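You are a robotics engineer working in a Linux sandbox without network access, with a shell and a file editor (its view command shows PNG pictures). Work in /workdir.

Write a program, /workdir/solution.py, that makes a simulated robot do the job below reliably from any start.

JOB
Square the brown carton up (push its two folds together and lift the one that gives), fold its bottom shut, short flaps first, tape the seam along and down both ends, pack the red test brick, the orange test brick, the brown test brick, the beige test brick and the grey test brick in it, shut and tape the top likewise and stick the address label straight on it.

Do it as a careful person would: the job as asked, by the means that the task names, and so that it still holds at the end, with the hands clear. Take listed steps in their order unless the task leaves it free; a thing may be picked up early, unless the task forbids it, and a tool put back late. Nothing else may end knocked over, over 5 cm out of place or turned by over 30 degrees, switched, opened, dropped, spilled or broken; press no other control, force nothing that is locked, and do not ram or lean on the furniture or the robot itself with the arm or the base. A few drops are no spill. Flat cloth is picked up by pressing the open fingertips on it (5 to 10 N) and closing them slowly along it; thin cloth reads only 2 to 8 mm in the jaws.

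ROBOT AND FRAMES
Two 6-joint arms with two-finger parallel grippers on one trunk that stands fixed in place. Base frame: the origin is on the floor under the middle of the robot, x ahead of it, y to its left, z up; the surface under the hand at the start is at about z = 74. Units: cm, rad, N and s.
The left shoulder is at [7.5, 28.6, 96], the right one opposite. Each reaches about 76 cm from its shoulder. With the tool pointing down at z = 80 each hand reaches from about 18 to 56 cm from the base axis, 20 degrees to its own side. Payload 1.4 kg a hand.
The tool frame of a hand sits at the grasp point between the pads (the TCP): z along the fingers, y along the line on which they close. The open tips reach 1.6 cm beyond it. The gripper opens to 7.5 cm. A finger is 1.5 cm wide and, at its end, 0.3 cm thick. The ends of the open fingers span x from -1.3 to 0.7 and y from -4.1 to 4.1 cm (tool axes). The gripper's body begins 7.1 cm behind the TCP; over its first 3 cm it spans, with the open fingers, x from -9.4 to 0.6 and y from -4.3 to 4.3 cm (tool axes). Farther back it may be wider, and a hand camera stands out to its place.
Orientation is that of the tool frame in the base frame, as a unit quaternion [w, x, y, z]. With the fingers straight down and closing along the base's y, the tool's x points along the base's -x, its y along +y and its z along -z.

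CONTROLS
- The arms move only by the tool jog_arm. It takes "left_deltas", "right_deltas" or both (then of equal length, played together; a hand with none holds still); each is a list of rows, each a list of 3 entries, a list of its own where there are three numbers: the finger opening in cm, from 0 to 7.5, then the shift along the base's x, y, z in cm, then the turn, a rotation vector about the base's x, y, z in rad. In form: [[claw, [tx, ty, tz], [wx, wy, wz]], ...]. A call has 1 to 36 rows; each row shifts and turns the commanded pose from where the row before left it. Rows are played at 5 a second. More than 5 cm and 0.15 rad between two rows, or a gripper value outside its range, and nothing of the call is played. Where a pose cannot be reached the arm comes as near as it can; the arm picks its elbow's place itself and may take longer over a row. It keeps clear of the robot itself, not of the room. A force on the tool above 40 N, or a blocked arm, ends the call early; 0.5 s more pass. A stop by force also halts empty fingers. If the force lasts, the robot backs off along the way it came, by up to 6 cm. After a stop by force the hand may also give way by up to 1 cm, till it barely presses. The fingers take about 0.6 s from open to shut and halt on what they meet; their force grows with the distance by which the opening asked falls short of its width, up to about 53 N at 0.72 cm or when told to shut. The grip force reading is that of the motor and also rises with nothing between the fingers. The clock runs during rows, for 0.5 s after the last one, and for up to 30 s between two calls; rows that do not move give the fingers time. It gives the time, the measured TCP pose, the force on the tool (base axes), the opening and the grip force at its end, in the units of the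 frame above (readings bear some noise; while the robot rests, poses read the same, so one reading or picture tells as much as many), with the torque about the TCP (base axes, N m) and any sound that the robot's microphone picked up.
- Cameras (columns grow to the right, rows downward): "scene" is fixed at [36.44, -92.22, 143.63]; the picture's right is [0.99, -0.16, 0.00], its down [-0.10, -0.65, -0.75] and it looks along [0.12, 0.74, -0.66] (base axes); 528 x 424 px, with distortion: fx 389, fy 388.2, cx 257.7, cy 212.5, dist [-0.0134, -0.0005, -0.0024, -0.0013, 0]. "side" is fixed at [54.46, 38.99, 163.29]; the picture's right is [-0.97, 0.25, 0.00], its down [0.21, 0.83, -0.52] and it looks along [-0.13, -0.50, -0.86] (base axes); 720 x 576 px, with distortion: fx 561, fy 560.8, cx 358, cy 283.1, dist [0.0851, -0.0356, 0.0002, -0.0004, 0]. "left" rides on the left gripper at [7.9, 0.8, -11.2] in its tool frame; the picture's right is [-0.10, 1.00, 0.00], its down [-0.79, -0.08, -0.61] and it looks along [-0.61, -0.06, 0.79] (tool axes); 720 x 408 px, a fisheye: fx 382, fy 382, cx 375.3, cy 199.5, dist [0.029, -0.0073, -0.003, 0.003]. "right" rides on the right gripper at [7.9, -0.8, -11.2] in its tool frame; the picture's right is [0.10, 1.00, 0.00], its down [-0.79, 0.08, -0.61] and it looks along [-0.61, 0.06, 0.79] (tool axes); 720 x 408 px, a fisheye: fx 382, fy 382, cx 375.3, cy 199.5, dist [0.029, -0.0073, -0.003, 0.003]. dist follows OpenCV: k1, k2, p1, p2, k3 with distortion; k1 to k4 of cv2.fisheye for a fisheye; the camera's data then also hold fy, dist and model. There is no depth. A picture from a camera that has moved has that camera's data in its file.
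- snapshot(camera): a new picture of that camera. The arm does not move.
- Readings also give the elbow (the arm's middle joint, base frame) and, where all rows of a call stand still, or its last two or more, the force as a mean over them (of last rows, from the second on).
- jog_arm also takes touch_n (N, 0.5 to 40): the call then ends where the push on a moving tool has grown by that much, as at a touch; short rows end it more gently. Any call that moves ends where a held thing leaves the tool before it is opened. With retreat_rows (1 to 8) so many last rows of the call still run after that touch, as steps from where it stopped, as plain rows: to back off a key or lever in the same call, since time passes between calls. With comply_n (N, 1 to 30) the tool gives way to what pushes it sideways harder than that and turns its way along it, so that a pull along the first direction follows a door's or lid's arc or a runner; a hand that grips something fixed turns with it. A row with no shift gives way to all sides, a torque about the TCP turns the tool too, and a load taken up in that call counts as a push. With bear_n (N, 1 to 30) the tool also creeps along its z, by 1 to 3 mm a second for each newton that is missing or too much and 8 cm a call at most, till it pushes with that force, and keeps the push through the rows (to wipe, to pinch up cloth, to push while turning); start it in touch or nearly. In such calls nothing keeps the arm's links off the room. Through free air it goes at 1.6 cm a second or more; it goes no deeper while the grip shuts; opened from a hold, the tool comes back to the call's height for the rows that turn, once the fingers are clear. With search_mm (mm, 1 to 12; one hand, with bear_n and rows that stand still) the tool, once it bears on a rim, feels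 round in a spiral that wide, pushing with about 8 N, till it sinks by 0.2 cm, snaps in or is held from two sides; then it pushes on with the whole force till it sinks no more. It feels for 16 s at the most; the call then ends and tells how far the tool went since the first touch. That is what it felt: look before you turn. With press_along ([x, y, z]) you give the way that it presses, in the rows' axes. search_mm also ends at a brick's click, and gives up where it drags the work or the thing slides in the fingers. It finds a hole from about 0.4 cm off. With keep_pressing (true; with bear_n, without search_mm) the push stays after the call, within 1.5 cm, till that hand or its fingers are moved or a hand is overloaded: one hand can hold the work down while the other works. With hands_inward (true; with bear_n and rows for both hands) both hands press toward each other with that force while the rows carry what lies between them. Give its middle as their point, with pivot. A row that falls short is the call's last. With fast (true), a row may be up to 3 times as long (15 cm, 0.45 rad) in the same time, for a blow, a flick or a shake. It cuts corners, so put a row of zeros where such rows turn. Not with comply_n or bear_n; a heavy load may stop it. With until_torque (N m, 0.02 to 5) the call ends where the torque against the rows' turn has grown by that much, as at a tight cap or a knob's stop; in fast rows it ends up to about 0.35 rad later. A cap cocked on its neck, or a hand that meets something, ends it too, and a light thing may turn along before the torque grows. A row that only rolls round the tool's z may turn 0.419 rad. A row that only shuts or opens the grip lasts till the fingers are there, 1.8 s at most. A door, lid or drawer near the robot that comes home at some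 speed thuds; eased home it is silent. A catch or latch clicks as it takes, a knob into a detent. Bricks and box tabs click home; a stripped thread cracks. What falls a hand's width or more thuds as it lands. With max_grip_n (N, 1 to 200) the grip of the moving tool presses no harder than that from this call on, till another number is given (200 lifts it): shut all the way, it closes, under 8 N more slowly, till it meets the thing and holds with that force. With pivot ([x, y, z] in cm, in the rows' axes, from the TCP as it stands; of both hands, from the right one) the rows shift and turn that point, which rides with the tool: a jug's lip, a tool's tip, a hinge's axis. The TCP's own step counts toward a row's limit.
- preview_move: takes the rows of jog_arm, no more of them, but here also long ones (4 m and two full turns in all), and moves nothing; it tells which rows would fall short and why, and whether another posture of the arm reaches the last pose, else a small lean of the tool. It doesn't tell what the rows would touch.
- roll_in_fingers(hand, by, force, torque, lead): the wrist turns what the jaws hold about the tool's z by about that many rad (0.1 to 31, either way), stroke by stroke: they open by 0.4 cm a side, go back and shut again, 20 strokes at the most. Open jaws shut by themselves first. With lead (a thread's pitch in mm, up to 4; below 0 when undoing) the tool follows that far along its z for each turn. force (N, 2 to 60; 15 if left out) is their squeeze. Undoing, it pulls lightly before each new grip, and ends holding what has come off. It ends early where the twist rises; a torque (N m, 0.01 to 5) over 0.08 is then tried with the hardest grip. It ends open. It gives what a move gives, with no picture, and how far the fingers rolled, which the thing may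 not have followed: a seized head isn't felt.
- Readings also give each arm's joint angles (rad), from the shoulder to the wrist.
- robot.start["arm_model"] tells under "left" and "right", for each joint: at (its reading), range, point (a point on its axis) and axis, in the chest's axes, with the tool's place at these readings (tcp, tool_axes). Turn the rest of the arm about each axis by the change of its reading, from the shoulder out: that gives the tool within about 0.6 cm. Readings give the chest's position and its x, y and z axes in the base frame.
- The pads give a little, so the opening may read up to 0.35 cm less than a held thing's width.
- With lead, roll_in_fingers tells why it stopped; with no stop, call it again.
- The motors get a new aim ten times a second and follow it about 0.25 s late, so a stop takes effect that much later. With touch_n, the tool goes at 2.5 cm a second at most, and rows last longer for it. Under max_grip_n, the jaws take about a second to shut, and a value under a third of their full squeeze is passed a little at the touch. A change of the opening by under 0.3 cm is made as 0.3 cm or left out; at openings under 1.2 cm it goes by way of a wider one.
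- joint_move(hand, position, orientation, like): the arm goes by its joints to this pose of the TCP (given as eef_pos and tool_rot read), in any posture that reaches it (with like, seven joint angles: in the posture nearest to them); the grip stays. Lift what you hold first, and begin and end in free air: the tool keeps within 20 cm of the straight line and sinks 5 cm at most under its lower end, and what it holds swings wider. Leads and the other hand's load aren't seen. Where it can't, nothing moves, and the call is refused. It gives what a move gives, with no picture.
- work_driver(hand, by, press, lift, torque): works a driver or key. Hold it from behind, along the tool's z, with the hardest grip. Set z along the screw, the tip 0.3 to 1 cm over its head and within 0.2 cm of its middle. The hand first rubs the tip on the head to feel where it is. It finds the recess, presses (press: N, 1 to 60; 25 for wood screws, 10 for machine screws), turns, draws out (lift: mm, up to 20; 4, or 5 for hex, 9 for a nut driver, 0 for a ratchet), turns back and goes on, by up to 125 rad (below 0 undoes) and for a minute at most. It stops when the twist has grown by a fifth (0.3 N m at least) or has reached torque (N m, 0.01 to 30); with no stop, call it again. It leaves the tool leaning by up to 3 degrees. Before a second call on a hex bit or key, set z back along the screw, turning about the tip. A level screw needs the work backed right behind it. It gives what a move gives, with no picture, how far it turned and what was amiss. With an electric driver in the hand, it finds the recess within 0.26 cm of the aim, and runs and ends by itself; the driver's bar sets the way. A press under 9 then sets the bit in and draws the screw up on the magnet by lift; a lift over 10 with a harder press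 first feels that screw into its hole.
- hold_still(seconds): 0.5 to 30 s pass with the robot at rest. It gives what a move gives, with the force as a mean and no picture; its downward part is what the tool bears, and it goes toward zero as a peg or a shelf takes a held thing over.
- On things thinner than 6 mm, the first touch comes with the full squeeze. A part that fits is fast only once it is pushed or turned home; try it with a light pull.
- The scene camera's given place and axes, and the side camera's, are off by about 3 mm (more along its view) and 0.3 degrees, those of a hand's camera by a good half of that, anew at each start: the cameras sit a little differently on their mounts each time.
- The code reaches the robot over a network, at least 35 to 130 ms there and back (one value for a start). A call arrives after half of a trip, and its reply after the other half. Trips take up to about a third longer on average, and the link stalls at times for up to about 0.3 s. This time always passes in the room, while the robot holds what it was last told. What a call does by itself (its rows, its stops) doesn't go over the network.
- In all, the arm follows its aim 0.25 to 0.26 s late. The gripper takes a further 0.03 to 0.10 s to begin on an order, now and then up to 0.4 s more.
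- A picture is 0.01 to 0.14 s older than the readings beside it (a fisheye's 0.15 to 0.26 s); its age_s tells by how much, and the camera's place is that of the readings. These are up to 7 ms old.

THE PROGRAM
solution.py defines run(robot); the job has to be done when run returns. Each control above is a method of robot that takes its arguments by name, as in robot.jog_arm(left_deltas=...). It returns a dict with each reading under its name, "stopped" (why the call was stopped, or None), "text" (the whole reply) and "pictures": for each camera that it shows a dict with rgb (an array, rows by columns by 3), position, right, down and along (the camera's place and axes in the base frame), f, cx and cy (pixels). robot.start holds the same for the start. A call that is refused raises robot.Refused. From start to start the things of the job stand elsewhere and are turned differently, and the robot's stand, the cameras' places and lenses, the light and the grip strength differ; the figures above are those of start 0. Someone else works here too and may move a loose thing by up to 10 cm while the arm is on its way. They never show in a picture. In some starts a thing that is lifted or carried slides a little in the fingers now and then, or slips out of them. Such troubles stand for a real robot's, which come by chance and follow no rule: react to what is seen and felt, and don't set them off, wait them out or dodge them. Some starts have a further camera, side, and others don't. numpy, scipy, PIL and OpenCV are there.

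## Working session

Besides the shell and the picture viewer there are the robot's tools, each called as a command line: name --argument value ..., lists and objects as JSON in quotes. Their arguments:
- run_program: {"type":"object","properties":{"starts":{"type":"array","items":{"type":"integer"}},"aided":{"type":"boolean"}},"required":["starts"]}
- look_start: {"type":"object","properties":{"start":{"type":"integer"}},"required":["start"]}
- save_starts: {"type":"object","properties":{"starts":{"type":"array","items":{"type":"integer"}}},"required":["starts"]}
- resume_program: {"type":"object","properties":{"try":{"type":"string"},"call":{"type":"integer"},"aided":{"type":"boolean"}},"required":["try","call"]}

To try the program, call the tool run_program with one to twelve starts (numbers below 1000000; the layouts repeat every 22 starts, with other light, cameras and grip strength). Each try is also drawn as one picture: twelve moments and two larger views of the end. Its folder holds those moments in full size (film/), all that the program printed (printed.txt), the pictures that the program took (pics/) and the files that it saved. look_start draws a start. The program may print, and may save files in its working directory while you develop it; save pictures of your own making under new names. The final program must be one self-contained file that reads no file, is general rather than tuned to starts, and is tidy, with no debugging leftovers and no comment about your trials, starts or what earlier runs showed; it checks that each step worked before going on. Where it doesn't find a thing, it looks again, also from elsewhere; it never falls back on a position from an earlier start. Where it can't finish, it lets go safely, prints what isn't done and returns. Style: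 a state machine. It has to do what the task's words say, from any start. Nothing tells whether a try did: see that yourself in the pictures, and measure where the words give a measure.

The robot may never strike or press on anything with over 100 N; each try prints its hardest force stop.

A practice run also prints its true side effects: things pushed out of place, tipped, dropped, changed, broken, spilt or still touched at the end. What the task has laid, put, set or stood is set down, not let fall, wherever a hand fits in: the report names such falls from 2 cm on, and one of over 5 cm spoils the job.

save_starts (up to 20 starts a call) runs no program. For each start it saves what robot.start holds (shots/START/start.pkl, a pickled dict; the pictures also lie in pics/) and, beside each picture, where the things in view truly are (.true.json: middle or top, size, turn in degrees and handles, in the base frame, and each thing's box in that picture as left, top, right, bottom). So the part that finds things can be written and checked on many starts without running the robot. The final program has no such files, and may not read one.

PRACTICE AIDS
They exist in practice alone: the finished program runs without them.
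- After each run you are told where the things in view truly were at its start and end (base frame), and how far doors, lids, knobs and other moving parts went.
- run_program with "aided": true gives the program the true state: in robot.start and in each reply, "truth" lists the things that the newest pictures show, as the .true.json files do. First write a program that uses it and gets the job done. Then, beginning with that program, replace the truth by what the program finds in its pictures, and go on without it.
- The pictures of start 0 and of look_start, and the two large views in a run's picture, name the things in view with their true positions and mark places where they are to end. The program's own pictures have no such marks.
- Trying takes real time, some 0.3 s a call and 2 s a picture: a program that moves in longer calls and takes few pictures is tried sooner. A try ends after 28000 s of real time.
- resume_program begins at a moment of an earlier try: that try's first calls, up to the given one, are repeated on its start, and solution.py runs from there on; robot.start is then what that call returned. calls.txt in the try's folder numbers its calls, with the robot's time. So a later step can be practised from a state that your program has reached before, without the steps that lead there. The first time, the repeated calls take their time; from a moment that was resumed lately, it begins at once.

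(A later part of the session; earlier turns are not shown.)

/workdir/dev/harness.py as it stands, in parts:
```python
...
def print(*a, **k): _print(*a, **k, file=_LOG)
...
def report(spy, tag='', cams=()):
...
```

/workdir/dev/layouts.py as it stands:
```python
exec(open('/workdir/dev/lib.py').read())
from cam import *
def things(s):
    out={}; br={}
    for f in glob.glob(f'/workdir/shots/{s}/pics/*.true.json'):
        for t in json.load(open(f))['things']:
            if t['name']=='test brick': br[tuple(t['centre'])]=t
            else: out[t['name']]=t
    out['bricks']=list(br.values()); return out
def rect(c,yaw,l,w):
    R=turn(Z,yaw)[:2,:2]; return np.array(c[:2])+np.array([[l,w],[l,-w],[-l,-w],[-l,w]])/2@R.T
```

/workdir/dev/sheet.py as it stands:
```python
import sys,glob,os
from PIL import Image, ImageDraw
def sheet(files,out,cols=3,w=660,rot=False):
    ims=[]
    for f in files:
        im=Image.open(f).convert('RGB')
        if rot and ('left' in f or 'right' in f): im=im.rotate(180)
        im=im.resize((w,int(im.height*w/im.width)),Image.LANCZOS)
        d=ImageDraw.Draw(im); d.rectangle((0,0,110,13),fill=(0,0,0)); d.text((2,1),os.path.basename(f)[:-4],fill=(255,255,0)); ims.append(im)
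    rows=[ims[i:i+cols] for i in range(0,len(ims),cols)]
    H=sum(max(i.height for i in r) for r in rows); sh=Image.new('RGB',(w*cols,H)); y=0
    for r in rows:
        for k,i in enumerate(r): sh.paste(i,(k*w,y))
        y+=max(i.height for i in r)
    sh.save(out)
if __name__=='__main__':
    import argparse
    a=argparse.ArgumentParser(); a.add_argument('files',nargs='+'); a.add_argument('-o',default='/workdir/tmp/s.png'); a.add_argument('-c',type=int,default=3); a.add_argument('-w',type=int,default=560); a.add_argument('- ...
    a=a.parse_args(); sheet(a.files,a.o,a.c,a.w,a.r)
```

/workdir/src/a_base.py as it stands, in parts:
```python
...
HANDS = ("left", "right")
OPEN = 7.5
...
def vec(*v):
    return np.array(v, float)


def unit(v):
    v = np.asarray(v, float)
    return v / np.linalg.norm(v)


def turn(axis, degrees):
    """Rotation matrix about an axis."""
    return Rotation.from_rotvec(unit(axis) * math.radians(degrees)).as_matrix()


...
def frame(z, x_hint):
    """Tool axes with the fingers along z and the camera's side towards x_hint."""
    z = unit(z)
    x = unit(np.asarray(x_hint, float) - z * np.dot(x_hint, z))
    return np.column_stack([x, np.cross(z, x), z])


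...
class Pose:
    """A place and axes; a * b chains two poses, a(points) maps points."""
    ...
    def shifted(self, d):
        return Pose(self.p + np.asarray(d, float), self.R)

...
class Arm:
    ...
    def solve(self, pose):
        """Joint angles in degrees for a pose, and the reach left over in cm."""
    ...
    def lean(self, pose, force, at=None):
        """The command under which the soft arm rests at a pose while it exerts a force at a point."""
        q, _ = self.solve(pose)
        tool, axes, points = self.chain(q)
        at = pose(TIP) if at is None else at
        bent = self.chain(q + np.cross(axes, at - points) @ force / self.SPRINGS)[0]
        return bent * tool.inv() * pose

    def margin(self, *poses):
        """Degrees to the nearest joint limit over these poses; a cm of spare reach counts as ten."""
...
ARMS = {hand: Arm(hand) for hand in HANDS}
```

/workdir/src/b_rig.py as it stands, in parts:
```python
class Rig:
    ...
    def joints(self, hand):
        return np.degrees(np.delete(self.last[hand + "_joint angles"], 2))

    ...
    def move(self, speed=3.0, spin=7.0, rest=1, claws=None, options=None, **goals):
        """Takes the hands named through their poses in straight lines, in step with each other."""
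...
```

```bash
cd /workdir; cat src/a_base.py src/b_rig.py dev/harness.py dev/common.py dev/x; cat exps/e12.py
```

```text
import math
import re

import cv2
import numpy as np
from scipy.optimize import least_squares
from scipy.spatial.transform import Rotation

X, Y, Z = np.eye(3)
HANDS = ("left", "right")
OPEN = 7.5
TABLE = 74.0
TIP = np.array([0, 0, 1.6])


def vec(*v):
    return np.array(v, float)


def unit(v):
    v = np.asarray(v, float)
    return v / np.linalg.norm(v)


def turn(axis, degrees):
    """Rotation matrix about an axis."""
    return Rotation.from_rotvec(unit(axis) * math.radians(degrees)).as_matrix()


def from_rotvec(v):
    return Rotation.from_rotvec(v).as_matrix()


def rotvec(R):
    return Rotation.from_matrix(R).as_rotvec()


def frame(z, x_hint):
    """Tool axes with the fingers along z and the camera's side towards x_hint."""
    z = unit(z)
    x = unit(np.asarray(x_hint, float) - z * np.dot(x_hint, z))
    return np.column_stack([x, np.cross(z, x), z])


def wrap(degrees, period=360.0):
    return (degrees + period / 2) % period - period / 2


class Pose:
    """A place and axes; a * b chains two poses, a(points) maps points."""

    def __init__(self, p=(0, 0, 0), R=None):
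        self.p = np.array(p, float)
        self.R = np.eye(3) if R is None else np.array(R, float)

    def __mul__(self, other):
        return Pose(self.p + self.R @ other.p, self.R @ other.R)

    def __call__(self, points):
        return np.asarray(points, float) @ self.R.T + self.p

    def inv(self):
        return Pose(-self.R.T @ self.p, self.R.T)

    def shifted(self, d):
        return Pose(self.p + np.asarray(d, float), self.R)

    def turned(self, R, about=None):
        about = self.p if about is None else np.asarray(about, float)
        return Pose(about + R @ (self.p - about), R @ self.R)

    def towards(self, other, t):
        return Pose(self.p + t * (other.p - self.p), from_rotvec(t * rotvec(other.R @ self.R.T)) @ self.R)

    def gap(self, other):
        """Distance in cm and angle in degrees to another pose."""
        return np.linalg.norm(other.p - self.p), math.degrees(np.linalg.norm(rotvec(other.R @ self.R.T)))


class Arm:
    """The six joints of one arm in closed form; the left arm mirrors the right."""

    LIMITS = np.array([[-148, 173], [-88, 118], [14, 175], [-88, 88], [2, 178], [-118, 118]], float)
    SPRINGS = np.radians([8000, 8000, 8000, 1000, 1000, 1000])  # N cm per degree
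    UPPER, FORE, FORE_TILT, WRIST, HAND, OFFSET = 26.4, 25.22, 13.76, 7.4, 16.63, 4.4

    def __init__(self, hand):
        self.sign = 1 if hand == "right" else -1
        self.base = vec(6, -30 * self.sign, 96)

    def solve(self, pose):
        """Joint angles in degrees for a pose, and the reach left over in cm."""
        x, _, z = pose.R.T
        wrist = pose.p - self.OFFSET * x - self.HAND * z - self.base
        out = unit(vec(wrist[0], wrist[1], 0))
        pitch = math.atan2(-z[2], z @ out)
        yaw = math.asin(np.clip(z @ np.cross(Z, out), -1, 1))
        under = -math.sin(pitch) * out - math.cos(pitch) * Z
        roll = math.atan2(np.cross(under, x) @ z, under @ x)
        r, h = wrist @ out - 2 - self.WRIST * math.cos(pitch), wrist[2] + self.WRIST * math.sin(pitch)
        span = math.hypot(r, h)
        bend = math.acos(np.clip((span ** 2 - self.UPPER ** 2 - self.FORE ** 2) / (2 * self.UPPER * self.FORE), -1, 1))
        lean = math.atan2(r, h) - math.atan2(self.FORE * math.sin(bend), self.UPPER + self.FORE * math.cos(bend))
        swing, lean, bend, pitch, yaw, roll = np.degrees([math.atan2(out[1], out[0]), lean, bend, pitch, yaw, roll])
        elbow = bend + self.FORE_TILT
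        q = vec(self.sign * swing, lean, elbow, wrap(pitch - lean - elbow + 90), 90 - self.sign * yaw, self.sign * roll)
        return q, self.UPPER + self.FORE - span

    def chain(self, q):
        """The tool's pose at these joint angles, with each joint's axis and a point on it."""
        s = self.sign
        R, at = turn(Z, s * q[0]), self.base
        axes, points = [s * Z], [at]
        links = [(2 * X, Y, q[1]), (self.UPPER * Z, Y, q[2] - 90),
                 (self.FORE * (turn(Y, -self.FORE_TILT) @ X), Y, q[3]),
                 (self.WRIST * X, -s * Z, q[4] - 90), (0 * X, s * X, q[5])]
        for link, axis, angle in links:
            at = at + R @ link
            axes.append(R @ axis)
            points.append(at)
            R = R @ turn(axis, angle)
        tool = Pose(at, R) * Pose((self.HAND, 0, -self.OFFSET), frame(X, -Z))
        return tool, np.array(axes), np.array(points)

    def lean(self, pose, force, at=None):
        """The command under which the soft arm rests at a pose while it exerts a force at a point."""
        q, _ = self.solve(pose)
        tool, axes, points = self.chain(q)
        at = pose(TIP) if at is None else at
        bent = self.chain(q + np.cross(axes, at - points) @ force / self.SPRINGS)[0]
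        return bent * tool.inv() * pose

    def margin(self, *poses):
        """Degrees to the nearest joint limit over these poses; a cm of spare reach counts as ten."""
        worst = np.inf
        for pose in poses:
            q, spare = self.solve(pose)
            worst = min(worst, (q - self.LIMITS[:, 0]).min(), (self.LIMITS[:, 1] - q).min(), 10 * spare)
        return worst


ARMS = {hand: Arm(hand) for hand in HANDS}


class Rig:
    """Both arms: keeps track of the commanded poses and plays paths as rows."""

    def __init__(self, robot):
        self.robot = robot
        self.last = robot.start
        self.aim = {h: self.pose(h) for h in HANDS}
        self.claw = {h: OPEN for h in HANDS}

    def pose(self, hand):
        w, x, y, z = self.last[hand + "_tool_rot"]
        return Pose(self.last[hand + "_eef_pos"], Rotation.from_quat([x, y, z, w]).as_matrix())

    def joints(self, hand):
        return np.degrees(np.delete(self.last[hand + "_joint angles"], 2))

    def force(self, hand):
        return np.array(self.last.get(hand + "_mean force", self.last[hand + "_wrist_force"]))

    def width(self, hand):
        return self.last[hand + "_grip_width"]

    def play(self, paths, **options):
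        """Plays, for each hand named, a list of (pose, opening), one a row. Tells whether all rows ran."""
        count = max(len(path) for path in paths.values())
        paths = {h: list(path) + [path[-1]] * (count - len(path)) for h, path in paths.items()}
        calls = -(-count // 36)
        size = -(-count // calls)
        for first in range(0, count, size):
            parts = {h: path[first:first + size] for h, path in paths.items()}
            rows = {h + "_deltas": [[float(claw), (b.p - a.p).tolist(), rotvec(b.R @ a.R.T).tolist()]
                                    for a, (b, claw) in zip([self.aim[h]] + [p for p, _ in part], part)]
                    for h, part in parts.items()}
            self.last = self.robot.jog_arm(**rows, **options)
            for hand, part in parts.items():
                self.aim[hand], self.claw[hand] = part[-1]
            short = re.search(r"out of reach.*?row (\d+)", self.last["text"])
            if self.last["stopped"] or short:
                for hand, part in parts.items():
                    self.aim[hand] = self.pose(hand) if self.last["stopped"] else part[int(short[1]) - 1][0]
                return False
        return True

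    def move(self, speed=3.0, spin=7.0, rest=1, claws=None, options=None, **goals):
        """Takes the hands named through their poses in straight lines, in step with each other."""
        goals = {h: [g] if isinstance(g, Pose) else list(g) for h, g in goals.items()}
        claws = {**self.claw, **(claws or {})}
        paths = {h: [] for h in goals}
        here = dict(self.aim)
        for k in range(max(len(g) for g in goals.values())):
            there = {h: g[min(k, len(g) - 1)] for h, g in goals.items()}
            gaps = [here[h].gap(there[h]) for h in goals]
            n = max(1, *(math.ceil(max(d / speed, a / spin) - 1e-6) for d, a in gaps))
            for h in goals:
                paths[h] += [(here[h].towards(there[h], (i + 1) / n), claws[h]) for i in range(n)]
            here = there
        return self.play({h: path + [path[-1]] * rest for h, path in paths.items()}, **(options or {}))

    def grip(self, hand, claw, rows=3, **options):
        return self.play({hand: [(self.aim[hand], claw)] * rows}, **options)

    def settle(self, tries=2, within=0.2, **goals):
        """Corrects the command till the tools are read at their goals."""
        for _ in range(tries):
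            gaps = {h: self.pose(h).gap(g) for h, g in goals.items()}
            fixes = {h: Pose(self.aim[h].p + g.p - self.pose(h).p, g.R @ self.pose(h).R.T @ self.aim[h].R)
                     for h, g in goals.items() if gaps[h][0] > within or gaps[h][1] > 1.5}
            if not fixes:
                break
            self.move(**fixes)

    def swing(self, hand, pose, like=None):
        """Goes to a pose by the joints."""
        x, y, z, w = Rotation.from_matrix(pose.R).as_quat()
        extra = {} if like is None else {"like": np.insert(np.radians(like), 2, 0.0).tolist()}
        self.last = self.robot.joint_move(hand=hand, position=pose.p.tolist(), orientation=[w, x, y, z], **extra)
        self.aim[hand] = pose


# ---------------------------------------------------------------- dev harness
import pickle as _pk, os as _os, glob as _glob, time as _time, sys as _sys
np.set_printoptions(precision=2, suppress=True, linewidth=200)
_LOG = open('log.txt', 'w', buffering=1)
_print = print
def print(*a, **k): _print(*a, **k, file=_LOG)
_STD = ('time:', 'left_', 'right_', 'chest ', 'right joints', 'left joints', 'taken')


class Spy:
    def __init__(self, robot):
        self._r = robot; self.start = robot.start; self.Refused = robot.Refused; self.n = 0; self.truth = robot.start.get('truth'); self.verbose = True; self.hist = []; self.rig = None; self.extra = {}

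    def __getattr__(self, name):
        f = getattr(self._r, name)

        def call(**kw):
            self.flush()
            r = f(**kw)
            self.n += 1
            if r.get('truth') is not None: self.truth = r['truth']
            self.pending = self.n
            if name not in ('snapshot', 'preview_move'):
                notes = [l for l in r['text'].split('\n') if l.strip() and not l.startswith(_STD)]
                if self.verbose or notes or r['stopped']:
                    hs = [h for h in HANDS if h + '_deltas' in kw or kw.get('hand') == h] or HANDS
                    print('#%d t%.0f %s' % (self.n, r['time'], name[:3]), ' | '.join('%s p%s F%s w%.2f' % (h[0], np.round(r[h + '_eef_pos'], 1), np.round(r.get(h + '_mean force', r[h + '_wrist_force']), 0), r[h + '_grip_width']) for h in hs), ' // '.join(notes).replace('the force on the tool changed by as much as was asked','TOUCH').replace("; the commanded pose now lies on the row's line, as far along as the tool got",' (aim on line)')[:400])
            elif name == 'preview_move':
                print('#%d preview' % self.n, r['text'][:500])
            return r
        return call

    pending = None

    def flush(self):
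        if self.pending and self.rig is not None:
            n = self.pending; self.pending = None
            self.saved[n] = _pk.dumps(dict(aim={h: (self.rig.aim[h].p, self.rig.aim[h].R) for h in HANDS}, claw=self.rig.claw, extra=self.extra, last={k: v for k, v in self.rig.last.items() if k not in ('pictures', 'truth', 'arm_model')}))

    def dump(self):
        self.flush()
        _pk.dump((self.model, self.saved), open('ckpt.pkl', 'wb'))


def boot(robot):
    spy = Spy(robot); spy.saved = {}
    if RESUME:
        spy.model, saved = _pk.load(open(_glob.glob('/workdir/runs/%03d_*/ckpt.pkl' % RESUME[0])[0], 'rb'))
        spy.n = RESUME[1]; spy.saved = {k: v for k, v in saved.items() if k <= spy.n}
        st = _pk.loads(saved[spy.n]); spy.extra = st['extra']
        rig = Rig(spy); rig.aim = {h: Pose(*st['aim'][h]) for h in HANDS}; rig.claw = st['claw']
        if 'left_eef_pos' not in rig.last: rig.last = st['last']
    else:
        spy.model = {k: robot.start[k] for k in ('arm_model', 'chest position')}
        rig = Rig(spy)
    spy.rig = rig
    return spy, rig


def T(spy, name):
    th = spy.truth['things'] if isinstance(spy.truth, dict) else spy.truth
    return [t for t in th if t['name'] == name]


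def report(spy, tag='', cams=()):
    seen = {}
    for c in cams:
        spy.snapshot(camera=c)
        for t in (spy.truth['things'] if isinstance(spy.truth, dict) else spy.truth or []): seen[t['name']] = t
    if not cams:
        for t in (spy.truth['things'] if isinstance(spy.truth, dict) else spy.truth or []): seen[t['name']] = t
    out = []
    for n, t in sorted(seen.items()):
        if 'now' in t: out.append('%s %.0f' % (''.join(w[0] if w != 'back' else 'k' for w in n.split()[2:]), t['now']))
    for n in ('brown carton', 'red tape gun'):
        if n in seen: t = seen[n]; out.append('%s %s yaw %s tilt %s' % (n[-6:], t['centre'], t.get('yaw'), t.get('tilt')))
    print('   TRUE', tag, '; '.join(out))
    return seen


def run(robot):
    spy, rig = boot(robot)
    try:
        experiment(spy, rig)
    finally:
        spy.dump()


def tip(R, p):
    return Pose(np.array(p, float) - 1.6 * R[:, 2], R)


def gun_grip(g, nose_side, at=-20.3, dz=-0.4):
    g = math.radians(g)
    return Pose((at, 3.2, dz), frame((math.sin(g), 0, -math.cos(g)), (1 if nose_side else -1, 0, 0)))


def gun_upright(p, u, h):
    h = math.radians(h); x = -(math.cos(h) * u + math.sin(h) * Z); s = np.cross(Z, u)
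    return Pose(p, np.column_stack([x, np.cross(s, x), s]))


def gun_lying(handle, yaw):
    R = turn(Z, yaw)
    return Pose(vec(handle[0], handle[1], 76.9) + R @ vec(23.3, -3.2, 0), R)


def show(spy, name):
    for t in T(spy, name): print('   ', {k: v for k, v in t.items() if k not in ('box',)})


def true_gun(spy, guess):
    """Full true pose of the gun from centre, handle and tilt (guess picks the branch)."""
    t = T(spy, 'red tape gun')[0]
    c, hd = np.array(t['centre']), np.array(t['handles'][0])
    def res(w):
        R = from_rotvec(w) @ guess.R
        return np.r_[R @ vec(9.34, 1.70, 0) - (c - hd), (R[2, 2] - math.cos(math.radians(t['tilt']))) * 9, 0.5 * w]
    R = from_rotvec(least_squares(res, np.zeros(3)).x) @ guess.R
    return Pose(c + R @ vec(13.96, -4.9, 0), R)
#!/bin/bash
# usage: dev/x [try call] < experiment source
cd /workdir; mkdir -p exps; n=$(ls exps | wc -l); cat > exps/e$n.py
if [ -n "$1" ]; then R="($((10#$1)), $2)"; else R=None; fi
(cat src/a_base.py src/b_rig.py $(ls src/c_*.py 2>/dev/null) dev/harness.py $(ls dev/common.py 2>/dev/null) exps/e$n.py; echo; echo "RESUME = $R") > solution.py; python3 -m py_compile solution.py && echo built e$n
def experiment(spy, rig):
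    t=T(spy,'brown carton')[0]; u=-(turn(Z,t['yaw'])@X); v=np.cross(u,Z); c=vec(*t['centre'][:2],74.35)
    A=c+12*u; C=c-12*u
    L,Rr=ARMS['left'],ARMS['right']
    RR=frame(0.25*u+0.3*v-Z,-v); RR=frame(RR[:,2],np.cross(unit(u+0.25*Z),RR[:,2]))
    print(RR)
    def left(p,f,tilt=.45): return L.lean(tip(frame(-tilt*u+0.2*v-Z,-v),p),f)
    def hook(p,f):
        P=tip(RR,p+3.75*RR[:,1]); return Rr.lean(P,f,p)
    def B(th,s=0): return C-s*u+17*(-math.cos(math.radians(th))*u+math.sin(math.radians(th))*Z)-1.2*Z
    a=A-.35*Z; b=B(0)+.85*Z; O=np.zeros(3)
    rig.move(left=[left(a+2*u+16*Z,O),left(a+1.5*u+2*Z,O)],right=[hook(b-2*u+16*Z,O),hook(b-2*u+2*Z,O)],claws={'left':0,'right':7.5})
    rig.move(left=left(a+1.5*u,-6*Z),right=hook(b-2*u,-6*Z),speed=.7,rest=2)
    report(spy,'down',['side','right'])
    rig.move(left=left(a,-5*Z-6*u),right=hook(b,-3*Z+6*u),speed=.7,rest=2)
    rig.move(left=left(a,-6*Z-14*u),right=hook(b,-1*Z+14*u),speed=.7,rest=2); report(spy,'14N')
    rig.move(left=left(a,-7*Z-24*u),right=hook(b+1.5*Z,2*Z+24*u),speed=.7,rest=2); report(spy,'24N')
    for th,f in ((12,24),(20,18),(30,10),(45,7),(60,6),(70,6)):
        rig.move(left=left(a,-6*Z-f*u),right=hook(B(th),f*u+2*Z*(th<40)),speed=1,rest=2); report(spy,'th %d'%th)
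    report(spy,'open',['side'])
    rig.move(left=[left(a-s*u,-3*Z-7*u,.45+s*.05) for s in (5,10,15)],right=[hook(B(70,s),4*u) for s in (5,10,15)],speed=1,rest=2); report(spy,'shifted',['side'])
    for th,dn in ((80,6),(95,10)):
        rig.move(left=left(a-15*u,-3*Z-5*u,1.2),right=hook(B(th,15),4*u-dn*Z),speed=1,rest=2); report(spy,'th %d'%th)
    rig.move(left=[left(a-12*u+1*Z,O,1.2),left(a-2*u+14*Z,O,1.2),left(a+10*u+22*Z,O,.6)]); report(spy,'left away',['side'])
    for th,dn in ((110,8),(125,7),(140,6),(150,6),(156,6)):
        rig.move(right=hook(B(th,15),2*u-dn*Z),speed=1,rest=2); report(spy,'th %d'%th)
    report(spy,'over',['side'])
    for th in (140,120,105,90,80):
        rig.move(right=hook(B(th,15),O),speed=1,rest=2); report(spy,'back %d'%th)
    rig.move(right=hook(B(80,15)-2*u+5*Z,O)); report(spy,'free',['side'])
    rig.move(right=rig.aim['right'],rest=30); report(spy,'6s later')
```

```bash
cd /workdir; cat dev/lib.py | head -30; cat > tmp/f1.py <<'E'
exec(open('dev/lib.py').read())
def tip(R, p): return Pose(np.array(p, float) - 1.6 * R[:, 2], R)
def lathe(c,u,s,al,psi,cam):
    v=np.cross(u,Z); al=math.radians(al); psi=math.radians(psi)
    t=math.sin(psi)*v-math.cos(psi)*Z
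    z=-s*math.cos(al)*u+math.sin(al)*t
    return tip(frame(z,cam*t),c+s*12.35*u)
for c in ((42,-10),(42,-20),(48,-20),(38,-20),(42,-30)):
  for az in (65,78,90,105):
    u=turn(Z,az)@X; out=[]
    for hand,s in (('left',1),('right',-1)):
        best=[]
        for cam in (1,-1):
          b=(-99,)
          for al in (25,30,35):
            for p0 in (70,80,90,100,110,120):
                m=ARMS[hand].margin(*[lathe(vec(*c,z),u,s,al,p0-d,cam) for d,z in ((0,83),(0,92),(45,92),(90,92),(90,87.6))])
                b=max(b,(round(m),al,p0))
          best.append(b)
        out.append(best)
    print(c,az,out)
E
python3 tmp/f1.py; python3 dev/layouts.py 2>/dev/null | head -30
```

```text
import sys,pickle,glob,json
sys.path.insert(0,'/workdir/dev')
for _f in sorted(glob.glob('/workdir/src/*.py')): exec(open(_f).read())
np.set_printoptions(precision=2, suppress=True, linewidth=200)
def scatter(x,y,c=None,title='',size=(300,400)):
    H,W=size; im=np.full((H,W,3),255,np.uint8); x=np.array(x); y=np.array(y)
    x0,x1,y0,y1=min(x.min(),0),max(x.max(),0),min(y.min(),0),max(y.max(),0)
    f=lambda a,b:(int(15+(a-x0)/(x1-x0+1e-9)*(W-30)),int(H-15-(b-y0)/(y1-y0+1e-9)*(H-40)))
    cv2.line(im,f(x0,0),f(x1,0),(180,180,180)); cv2.line(im,f(0,y0),f(0,y1),(180,180,180))
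    for i in range(len(x)): cv2.circle(im,f(x[i],y[i]),2,(0,0,220) if c is not None and c[i] else (200,0,0),-1)
    cv2.putText(im,'%s x %.1f..%.1f y %.1f..%.1f'%(title,x0,x1,y0,y1),(4,14),0,.45,(0,0,0)); cv2.rectangle(im,(0,0),(W-1,H-1),(0,0,0)); return im
(42, -10) 65 [[(-10, 35, 90), (-5, 35, 90)], [(-57, 25, 70), (-27, 25, 70)]]
(42, -10) 78 [[(6, 25, 70), (15, 25, 70)], [(-17, 25, 70), (10, 25, 70)]]
(42, -10) 90 [[(-5, 35, 70), (1, 35, 70)], [(-5, 25, 80), (7, 30, 80)]]
(42, -10) 105 [[(-10, 35, 70), (-28, 35, 80)], [(-23, 35, 90), (-8, 35, 90)]]
(42, -20) 65 [[(-6, 25, 100), (10, 25, 100)], [(-10, 25, 70), (13, 30, 70)]]
(42, -20) 78 [[(13, 25, 70), (4, 35, 80)], [(-9, 35, 70), (6, 35, 80)]]
(42, -20) 90 [[(8, 35, 70), (-15, 30, 100)], [(-31, 35, 90), (-10, 35, 90)]]
(42, -20) 105 [[(9, 35, 70), (-28, 25, 110)], [(-45, 25, 100), (-43, 35, 80)]]
(48, -20) 65 [[(-7, 30, 110), (1, 35, 120)], [(-7, 25, 70), (16, 25, 70)]]
(48, -20) 78 [[(4, 25, 90), (9, 35, 90)], [(-6, 30, 80), (2, 35, 80)]]
(48, -20) 90 [[(15, 30, 70), (-9, 35, 100)], [(-19, 35, 90), (-12, 35, 90)]]
(48, -20) 105 [[(14, 35, 70), (-21, 25, 120)], [(-50, 35, 90), (-62, 35, 80)]]
(38, -20) 65 [[(-3, 25, 90), (13, 25, 90)], [(-8, 25, 70), (10, 35, 70)]]
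(38, -20) 78 [[(8, 35, 70), (0, 35, 80)], [(-12, 35, 80), (5, 35, 80)]]
(38, -20) 90 [[(3, 35, 70), (-20, 35, 90)], [(-33, 35, 80), (-6, 35, 80)]]
(38, -20) 105 [[(6, 35, 70), (-34, 25, 110)], [(-39, 30, 100), (-25, 35, 80)]]
(42, -30) 65 [[(2, 25, 110), (13, 25, 120)], [(-11, 35, 80), (3, 35, 80)]]
(42, -30) 78 [[(11, 25, 80), (-4, 35, 110)], [(-34, 35, 80), (-14, 35, 80)]]
(42, -30) 90 [[(20, 30, 70), (-13, 30, 120)], [(-43, 30, 100), (-42, 35, 80)]]
(42, -30) 105 [[(26, 35, 70), (-25, 35, 120)], [(-50, 35, 90), (-61, 35, 80)]]
```

```bash
cd /workdir; ls runs/016_start4 runs/016_start4/pics | head -40; cat dev/layouts.py; cat dev/cam.py
```

```text
runs/016_start4:
calls.txt
ckpt.pkl
film
film.png
log.txt
pics
printed.txt
solution.py

runs/016_start4/pics:
000_left.json
000_left.png
000_right.json
000_right.png
000_scene.json
000_scene.png
000_side.json
000_side.png
004_side.json
004_side.png
005_right.json
005_right.png
018_side.json
018_side.png
020_side.json
020_side.png
026_side.json
026_side.png
033_side.json
033_side.png
042_side.json
042_side.png
exec(open('/workdir/dev/lib.py').read())
from cam import *
def things(s):
    out={}; br={}
    for f in glob.glob(f'/workdir/shots/{s}/pics/*.true.json'):
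        for t in json.load(open(f))['things']:
            if t['name']=='test brick': br[tuple(t['centre'])]=t
            else: out[t['name']]=t
    out['bricks']=list(br.values()); return out
def rect(c,yaw,l,w):
    R=turn(Z,yaw)[:2,:2]; return np.array(c[:2])+np.array([[l,w],[l,-w],[-l,-w],[-l,w]])/2@R.T
import numpy as np, cv2, json, pickle
class Cam:
    def __init__(s,d):
        s.p=np.array(d['position'],float); s.R=np.array([d['right'],d['down'],d['along']],float)
        s.K=np.array([[d['f'],0,d['cx']],[0,d.get('fy',d['f']),d['cy']],[0,0,1.]]); s.D=np.array(d.get('dist',[0,0,0,0,0]),float)
        s.fish=d.get('model')=='fisheye'; s.rgb=d.get('rgb')
    def proj(s,P):
        P=np.asarray(P,float); sh=P.shape[:-1]; c=(P.reshape(-1,3)-s.p)@s.R.T
        if s.fish:
            r=np.hypot(c[:,0],c[:,1])+1e-12; t=np.arctan2(r,c[:,2]); k=s.D
            td=t*(1+k[0]*t**2+k[1]*t**4+k[2]*t**6+k[3]*t**8); x=c[:,0]/r*td; y=c[:,1]/r*td
        else:
            z=np.maximum(c[:,2],1e-3); a=c[:,0]/z; b=c[:,1]/z; r2=a*a+b*b; k=s.D
            g=1+k[0]*r2+k[1]*r2**2+k[4]*r2**3
            x=a*g+2*k[2]*a*b+k[3]*(r2+2*a*a); y=b*g+k[2]*(r2+2*b*b)+2*k[3]*a*b
        return np.stack([s.K[0,0]*x+s.K[0,2],s.K[1,1]*y+s.K[1,2]],-1).reshape(*sh,2)
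    def ray(s,uv):
        uv=np.asarray(uv,float); sh=uv.shape[:-1]; u=uv.reshape(-1,1,2)
        if s.fish:
            x=(u[:,0,0]-s.K[0,2])/s.K[0,0]; y=(u[:,0,1]-s.K[1,2])/s.K[1,1]; td=np.hypot(x,y)+1e-12; t=td.copy(); k=s.D
            for _ in range(8): t=td/(1+k[0]*t**2+k[1]*t**4+k[2]*t**6+k[3]*t**8)
            d=np.stack([x/td*np.sin(t),y/td*np.sin(t),np.cos(t)],-1)
        else:
            n=cv2.undistortPoints(u,s.K,s.D).reshape(-1,2); d=np.c_[n,np.ones(len(n))]; d/=np.linalg.norm(d,axis=1)[:,None]
        return (d@s.R).reshape(*sh,3)
    def onz(s,uv,z):
        d=s.ray(uv); return s.p+d*((z-s.p[2])/d[...,2])[...,None]
    def ortho(s,z,x0,x1,y0,y1,res=0.1,img=None):
        # rows: x descending ; cols: y descending  (view from above, robot at the bottom)
        xs=np.arange(x1,x0,-res); ys=np.arange(y1,y0,-res)
        X,Y=np.meshgrid(xs,ys,indexing='ij'); uv=s.proj(np.stack([X,Y,np.full_like(X,z)],-1)).astype(np.float32)
        return cv2.remap(s.rgb if img is None else img,uv[...,0],uv[...,1],cv2.INTER_LINEAR)
def load(path):
    d=json.load(open(path[:-4]+'.json')); d['rgb']=cv2.imread(path)[...,::-1].copy(); return Cam(d)
def tri(cams,uvs):
    A=np.zeros((3,3)); b=np.zeros(3)
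    for c,u in zip(cams,uvs):
        d=c.ray(np.array(u,float)); M=np.eye(3)-np.outer(d,d); A+=M; b+=M@c.p
    return np.linalg.solve(A,b)
```

```bash
cd /workdir; cat > tmp/f2.py <<'E'
exec(open('dev/lib.py').read())
def tip(R, p): return Pose(np.array(p, float) - 1.6 * R[:, 2], R)
def lathe(c,u,s,al,psi,roll):
    v=np.cross(u,Z); al=math.radians(al); psi=math.radians(psi)
    t=math.sin(psi)*v-math.cos(psi)*Z
    z=-s*math.cos(al)*u+math.sin(al)*t
    return tip(frame(z,-Z)@turn(Z,-s*roll),c+s*12.35*u)
for c in ((48.3,-22.5),(42,-20),(42,-28)):
  for az in (70,86,105):
    u=turn(Z,az)@X; out=[]
    for hand,s in (('left',1),('right',-1)):
        for tot in (90,180):
          b=(-99,)
          for al in (20,25,30,35):
            for p0 in (0,15,30,45,60,75,90):
              for r0 in range(-40,41,10):
                h=tot/2/math.cos(math.radians(al))
                m=ARMS[hand].margin(*[lathe(vec(*c,z),u,s,al,p0,r0+d) for d,z in ((-h,83),(-h,92),(0,92),(h,92),(h,87.6))])
                b=max(b,(round(m),al,p0,r0))
          out.append(b)
    print(c,az,out)
E
python3 tmp/f2.py
```

```text
(48.3, -22.5) 70 [(39, 35, 60, 10), (22, 20, 75, 10), (29, 35, 30, 40), (15, 30, 60, 40)]
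(48.3, -22.5) 86 [(54, 35, 45, 20), (25, 20, 15, 30), (20, 35, 45, 40), (-2, 35, 75, 40)]
(48.3, -22.5) 105 [(61, 35, 15, 20), (23, 20, 30, 10), (-27, 35, 60, 40), (-25, 35, 60, 20)]
(42, -20) 70 [(39, 35, 60, 40), (22, 20, 60, 20), (28, 35, 30, 40), (9, 30, 60, 40)]
(42, -20) 86 [(51, 35, 30, 20), (25, 20, 15, 30), (17, 35, 45, 40), (-1, 35, 60, -40)]
(42, -20) 105 [(55, 35, 0, 30), (21, 20, 15, 10), (-18, 35, 45, 40), (-4, 35, 45, 0)]
(42, -28) 70 [(47, 35, 60, 20), (22, 20, 30, 30), (20, 35, 45, 40), (-2, 35, 0, 0)]
(42, -28) 86 [(58, 35, 30, 20), (23, 20, 45, 10), (-11, 35, 45, 40), (-5, 35, 45, -10)]
(42, -28) 105 [(64, 35, 15, 10), (24, 20, 0, 10), (-34, 35, 60, -10), (-29, 35, 45, 30)]
```

View /workdir/runs/016_start4/pics/042_side.png

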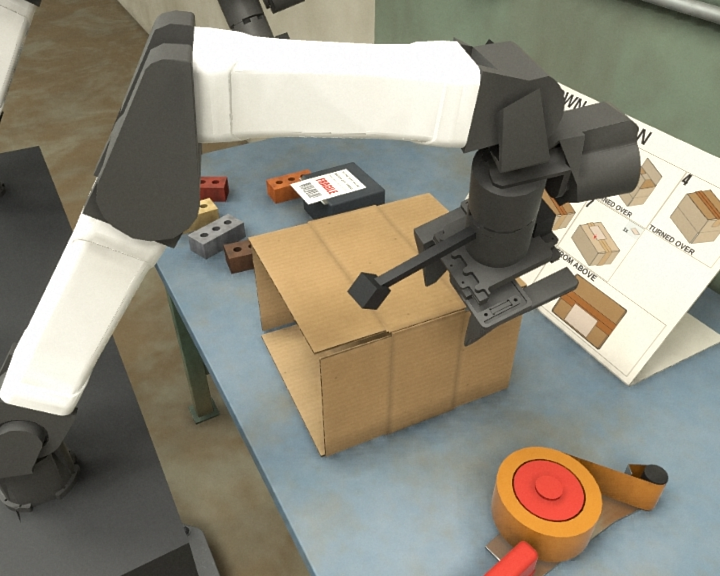

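```bash
cd /workdir; dev/x 16 34 <<'E'
def lathe(c,u,s,al,psi,roll,out=0,f=0):
    v=np.cross(u,Z); al=math.radians(al); psi=math.radians(psi)
    t=math.sin(psi)*v-math.cos(psi)*Z
    z=-s*math.cos(al)*u+math.sin(al)*t
    P=tip(frame(z,-Z)@turn(Z,-s*roll),c+s*(12.35+out)*u)
    return ARMS['left' if s>0 else 'right'].lean(P,-s*f*u)
def experiment(spy, rig):
    seen=report(spy,'start',['side']); t=seen['brown carton']; u=-(turn(Z,t['yaw'])@X); v=np.cross(u,Z); c=vec(*t['centre'][:2],82.85)
    def both(c,d,out=0,f=0): return dict(left=lathe(c,u,1,35,30,20+d,out,f),right=lathe(c,u,-1,35,45,40+d,out,f))
    print(rig.aim['right'].p, rig.joints('right'), rig.joints('left'))
    b=both(c+14*Z,-55,5); print([ARMS[h].solve(b[h])[0] for h in HANDS])
    rig.move(right=rig.aim['right'].shifted(4*Z-4*u),claws={'right':0})
    rig.move(**b,claws={'left':0,'right':0})
    rig.move(**both(c+.7*Z,-55,2.5),rest=2); print(both(c,-55,2.5)['left'].p,both(c,-55,2.5)['right'].p)
    rig.move(**both(c+.7*Z,-55,0,9),speed=.8,rest=2); report(spy,'squeezed',['side'])
    rig.move(**both(c+9*Z,-55,0,9),speed=1.5,rest=2); report(spy,'lifted',['side'])
    for d in (-25,0,25,55):
        rig.move(**both(c+9*Z,d,0,9),spin=5,rest=2); report(spy,'roll %d'%d,['side'] if d in (0,55) else [])
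    rig.move(**both(c+4.5*Z,55,0,9),speed=1,rest=2); report(spy,'down',['side'])
    rig.move(**both(c+4.5*Z,55,3,0),speed=1,rest=2); report(spy,'free',['side','scene'])
E
```

```text
built e13
```

resume_program --try "016_start4" --call 34 --aided true

```text
start 4: the program ran to its end; ended at 92 s after 19 calls; force stops 2, the hardest at 40 N; side effects: none; picture: runs/017_start4/film.png
truly, at the start (base frame, cm): brown carton middle [47.0, -11.5, 74.2], turned -90.0 degrees; test brick middle [41.1, 32.6, 75.6], turned -29.0 degrees; brown carton inside top [42.5, -11.5, 82.8], turned -90.0 degrees; test brick middle [56.7, 25.4, 75.6], turned 179.0 degrees; test brick middle [41.7, 8.1, 75.6], turned 173.0 degrees; test brick middle [36.0, 24.0, 75.6], turned 2.0 degrees; test brick middle [38.1, 16.0, 75.6], turned 20.0 degrees; address label middle [58.5, 13.0, 81.5], turned -90.0 degrees; brown carton left bottom flap middle [38.0, -8.0, 74.9], turned to 0.0 degrees (shut 90.0, open 0.0); brown carton front bottom flap middle [37.6, -11.5, 74.2], turned to 0.0 degrees (shut 90.0, open 0.0); brown carton left wall middle [47.0, -8.0, 74.9], turned to 2.0 degrees (shut 90.0, open 0.0); brown carton back bottom flap middle [37.6, -28.5, 75.2], turned to 0.0 degrees (shut 90.0, open 0.0); brown carton right bottom flap middle [38.0, -32.0, 74.5], turned to -0.0 degrees (shut 90.0, open 0.0); brown carton left top flap middle [56.0, -8.0, 74.9], turned to 0.0 degrees (shut 90.0, open 0.0); brown carton back wall middle [47.0, -28.5, 75.2], turned to 178.0 degrees (shut 90.0, open 0.0); label feeder middle [61.1, 13.0, 77.7], turned -90.0 degrees
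truly, at the end (base frame, cm): brown carton middle [47.9, -18.3, 74.2], turned -78.0 degrees; test brick middle [41.1, 32.6, 75.6], turned -29.0 degrees; brown carton inside top [43.6, -19.2, 82.8], turned -78.0 degrees; test brick middle [56.7, 25.4, 75.6], turned 179.0 degrees; test brick middle [41.7, 8.1, 75.6], turned 173.0 degrees; test brick middle [36.0, 24.0, 75.6], turned 2.0 degrees; test brick middle [38.1, 16.0, 75.6], turned 20.0 degrees; address label middle [58.5, 13.0, 81.5], turned -90.0 degrees; brown carton left wall middle [45.9, -8.6, 82.6], turned to 74.5 degrees (shut 90.0, open 0.0); brown carton left top flap middle [54.7, -6.7, 82.6], turned to -0.1 degrees (shut 90.0, open 0.0); brown carton right bottom flap middle [42.1, -34.3, 82.5], turned to -0.0 degrees (shut 90.0, open 0.0); brown carton right wall middle [50.9, -32.4, 82.5], turned to 74.5 degrees (shut 90.0, open 0.0); brown carton left bottom flap middle [37.1, -10.4, 82.6], turned to 0.0 degrees (shut 90.0, open 0.0); brown carton back bottom flap middle [39.7, -24.6, 90.9], turned to 0.0 degrees (shut 90.0, open 0.0); brown carton back wall middle [48.9, -22.7, 90.9], turned to 105.5 degrees (shut 90.0, open 0.0); brown carton right top flap middle [59.7, -30.5, 82.5], turned to 0.0 degrees (shut 90.0, open 0.0)
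truly, parts that move: brown carton left bottom flap turns from 90 (shut) to 0 (open) degrees: 0 at the start, 0 to 0 on the way, 0 at the end; brown carton front bottom flap turns from 90 (shut) to 0 (open) degrees: 0 at the start, 0 to 0.1 on the way, 0.1 at the end; brown carton left wall turns from 90 (shut) to 0 (open) degrees: 2 at the start, 2 to 90.9 on the way, 74.5 at the end; brown carton back bottom flap turns from 90 (shut) to 0 (open) degrees: 0 at the start, 0 to 0 on the way, 0 at the end; brown carton right bottom flap turns from 90 (shut) to 0 (open) degrees: -0 at the start, -0 to -0 on the way, -0 at the end; brown carton left top flap turns from 90 (shut) to 0 (open) degrees: 0 at the start, -0.1 to 0 on the way, -0.1 at the end; brown carton back wall turns from 90 (shut) to 0 (open) degrees: 178 at the start, 45 to 178 on the way, 105.5 at the end; brown carton right wall turns from 90 (shut) to 0 (open) degrees: 2 at the start, 2 to 135 on the way, 74.5 at the end
```

```bash
cd /workdir; cat runs/017*/log.txt; python3 dev/sheet.py -c 3 -w 400 $(ls runs/017*/pics/*side.png | sed -n '2,8p')
```

```text
   TRUE start kbf 0; ktf 0; kw 89; rbf -0; rtf -0; rw 91; carton [48.3, -22.5, 74.2] yaw -94.0 tilt 0; pe gun [48.4, -53.6, 76.9] yaw 10.0 tilt 0
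[ 46.55 -40.19  97.29] [-18.91  30.83  66.18  71.22  71.79 -15.18] [13.52 32.37 70.59 59.42 62.4  20.8 ]
[array([ 30.85,  25.34,  92.71,  10.39,  53.04, -60.51]), array([ -34.2 ,   30.67,   80.52,   77.43,   24.22, -114.44])]
#36 t66 jog r p[ 46.7 -43.8 101.8] F[-8.  4. -5.] w0.00 stops so far: 2, the hardest at 40 N
#37 t70 jog l p[49.2 -3.6 98.2] F[-2.  1.  1.] w0.00 | r p[ 46.  -40.4  97.9] F[-3.  7. -0.] w0.00 stops so far: 2, the hardest at 40 N
#38 t72 jog l p[49.1 -6.4 85.2] F[0. 1. 2.] w0.00 | r p[ 46.4 -38.6  84.8] F[-1. -1.  2.] w0.00 stops so far: 2, the hardest at 40 N
[48.97 -6.35 83.64] [ 46.53 -38.58  83.5 ]
#39 t75 jog l p[48.8 -9.1 86. ] F[-5. 14.  3.] w0.00 | r p[ 46.5 -35.8  84.5] F[  2. -15.  -2.] w0.00 stops so far: 2, the hardest at 40 N
   TRUE squeezed kbf 0; kw 89; lbf 0; ltf 0; lw 91; rbf -0; rtf -0; rw 91; carton [49.1, -22.4, 74.2] yaw -95.0 tilt 0
#41 t78 jog l p[47.5 -8.7 89.8] F[-1. 10. -6.] w0.00 | r p[ 46.2 -35.1  92.2] F[ 0. -7. -3.] w0.00 stops so far: 2, the hardest at 40 N
   TRUE lifted kbf 0; kw 102; lbf 0; ltf 0; lw 78; rbf -0; rtf -0; rw 78; carton [47.7, -21.4, 79.7] yaw -92.0 tilt 10
#43 t80 jog l p[47.3 -8.8 91.3] F[-5. 11. -1.] w0.00 | r p[ 46.6 -35.2  93.4] F[-3. -5.  0.] w0.00 stops so far: 2, the hardest at 40 N
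   TRUE roll -25 kbf 0; kw 102; lbf 0; ltf 0; lw 78; rbf -0; rtf -0; rw 78; carton [43.9, -21.2, 82.0] yaw -90.0 tilt 28
#44 t82 jog l p[47.9 -8.9 92. ] F[-5. 11. -1.] w0.00 | r p[ 46.4 -35.1  93.4] F[-3. -5.  1.] w0.00 stops so far: 2, the hardest at 40 N
   TRUE roll 0 kbf 0; kw 104; lbf 0; ltf 0; lw 76; rbf -0; rtf -0; rw 76; carton [43.5, -20.6, 82.9] yaw -92.0 tilt 33
#46 t85 jog l p[48.  -9.  92.3] F[-8. 13. -2.] w0.00 | r p[ 46.5 -35.   93.3] F[-4. -2.  0.] w0.00 stops so far: 2, the hardest at 40 N
   TRUE roll 25 kbf 0; kw 110; lbf 0; ltf 0; lw 70; rbf -0; rtf -0; rw 70; carton [43.3, -19.5, 83.6] yaw -92.0 tilt 37
#47 t87 jog l p[48.2 -9.1 92.8] F[1. 8. 2.] w0.00 | r p[ 46.4 -35.3  93.3] F[-3. -4.  0.] w0.00 stops so far: 2, the hardest at 40 N
   TRUE roll 55 kbf 0; kw 111; lbf 0; ltf 0; lw 69; rbf -0; rtf -0; rw 69; carton [42.3, -19.3, 85.1] yaw -92.0 tilt 46
#49 t89 jog l p[ 47.5 -11.   90.3] F[1. 5. 3.] w0.00 | r p[ 46.4 -33.9  88.9] F[-1. -5.  2.] w0.00 stops so far: 2, the hardest at 40 N
   TRUE down kbf 0; kw 132; fbf 0; lbf 0; ltf -0; lw 48; rbf -0; rw 48; carton [47.1, -19.0, 82.3] yaw -76.0 tilt 29
#51 t92 jog l p[48.9 -6.3 87.7] F[ 6. -4. -2.] w0.00 | r p[ 46.2 -38.4  88.5] F[-4.  7.  1.] w0.00 stops so far: 2, the hardest at 40 N
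   TRUE free kbf 0; kw 106; lbf 0; ltf -0; lw 74; rbf -0; rtf 0; rw 74; carton [47.9, -18.3, 74.2] yaw -78.0 tilt 0
```

View /workdir/tmp/s.png

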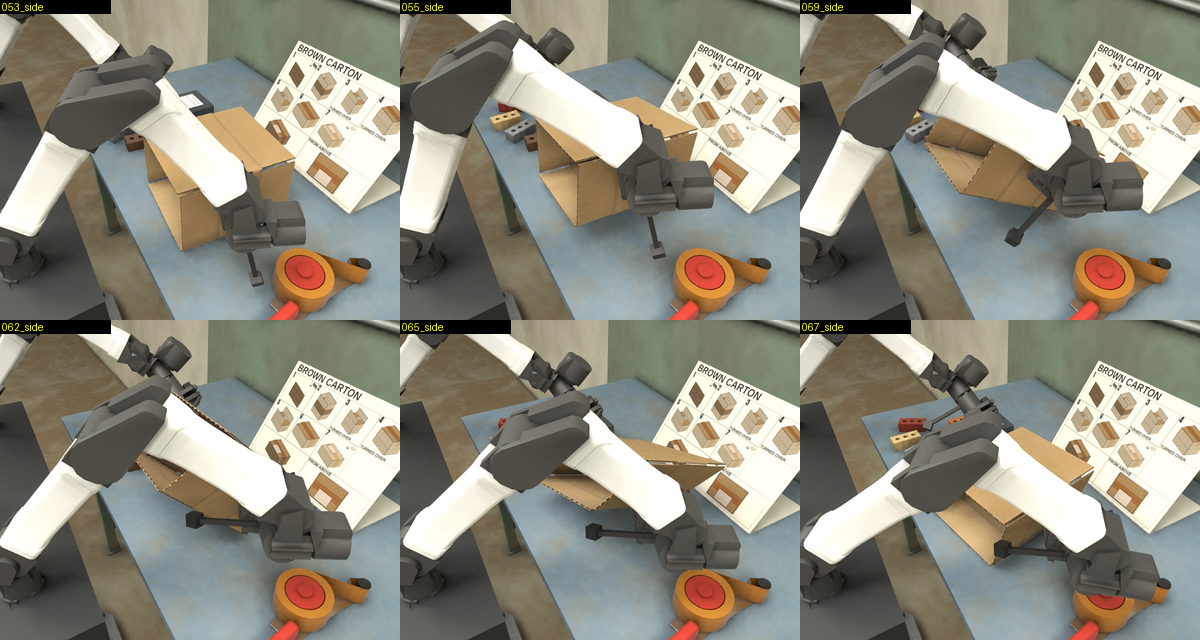

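```bash
cd /workdir
cat > tmp/lay.py <<'E'
exec(open('dev/layouts.py').read())
S=1.9; W,H=int(150*S),int(72*S); tiles=[]
def px(p): p=np.atleast_2d(p); return np.c_[(60-p[:,1])*S,(88-p[:,0])*S].astype(np.int32)
for s in range(22):
    t=things(s); im=np.full((H,W,3),255,np.uint8)
    for x in (30,50,70): cv2.line(im,tuple(px((x,60))[0]),tuple(px((x,-90))[0]),(225,225,225))
    for y in (30,0,-30,-60): cv2.line(im,tuple(px((16,y))[0]),tuple(px((88,y))[0]),(225,225,225) if y else (150,150,150))
    c=t['brown carton']; u=-(turn(Z,c['yaw'])@X); cc=vec(*c['centre'])-8.5*u
    cv2.polylines(im,[px(rect(cc,c['yaw'],41,27.3))],True,(30,100,170))
    for b in t['bricks']: cv2.fillPoly(im,[px(rect(b['centre'],b['yaw'],9,4.2))],(0,0,200))
    if 'label feeder' in t: f=t['label feeder']; cv2.fillPoly(im,[px(rect(f['centre'],f['yaw'],12,12))],(90,60,40))
    if 'red tape gun' in t:
        g=t['red tape gun']; R=turn(Z,g['yaw']); o=vec(*g['centre'])+R@vec(13.96,-4.9,0)
        cv2.circle(im,tuple(px(o+R@vec(-10.5,6.1,0))[0]),10,(0,150,255),-1); cv2.line(im,tuple(px(o)[0]),tuple(px(o+R@vec(-29,3.2,0))[0]),(0,0,0),2)
    cv2.putText(im,str(s),(3,14),0,.5,(0,0,0)); cv2.rectangle(im,(0,0),(W-1,H-1),(0,0,0)); tiles.append(im)
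tiles+=[np.full((H,W,3),255,np.uint8)]*2
cv2.imwrite('tmp/s.png',np.vstack([np.hstack(tiles[i:i+4]) for i in range(0,24,4)]))
E
python3 tmp/lay.py
```

```text
Traceback (most recent call last):
  File "/workdir/tmp/lay.py", line 8, in <module>
    c=t['brown carton']; u=-(turn(Z,c['yaw'])@X); cc=vec(*c['centre'])-8.5*u
      ~^^^^^^^^^^^^^^^^
KeyError: 'brown carton'
```

View /workdir/tmp/s.png

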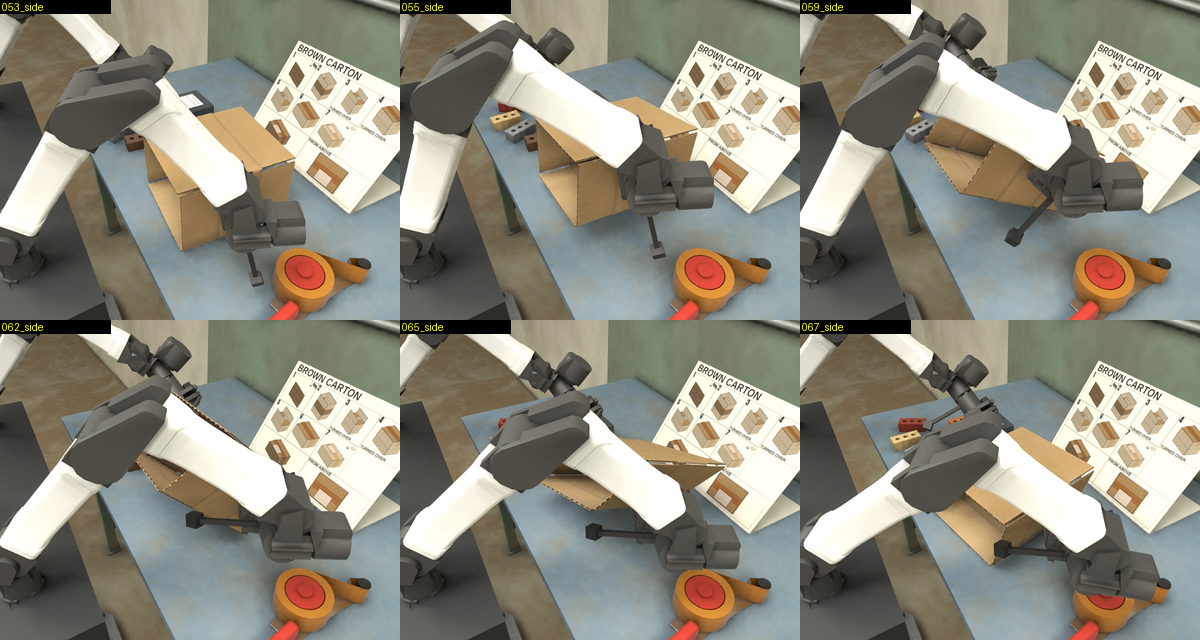

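```bash
cd /workdir; python3 - <<'E'
exec(open('dev/layouts.py').read())
for s in (0,1,2):
    t=things(s); print(s,[k for k in t], {k:v for k,v in t['brown carton back wall'].items() if k!='box'})
E
cat >> dev/layouts.py <<'E'
def flat(s):
    """centre of the flat carton's footprint, u"""
    t=things(s)
    if 'brown carton' in t: c=t['brown carton']; u=-(turn(Z,c['yaw'])@X); return vec(*c['centre'][:2],74)-8.5*u,u
    k=vec(*t['brown carton back wall']['centre']); l=vec(*t['brown carton left wall']['centre']); u=unit((l-k)*[1,1,0]); return vec(*k[:2],74)+8.5*u,u
E
sed -i "s/c=t\['brown carton'\]; u=.*/cc,u=flat(s); c={'yaw':math.degrees(math.atan2(u[1],u[0]))}/" tmp/lay.py; python3 tmp/lay.py && echo ok
```

```text
okTraceback (most recent call last):
  File "<stdin>", line 3, in <module>
KeyError: 'brown carton back wall'
```

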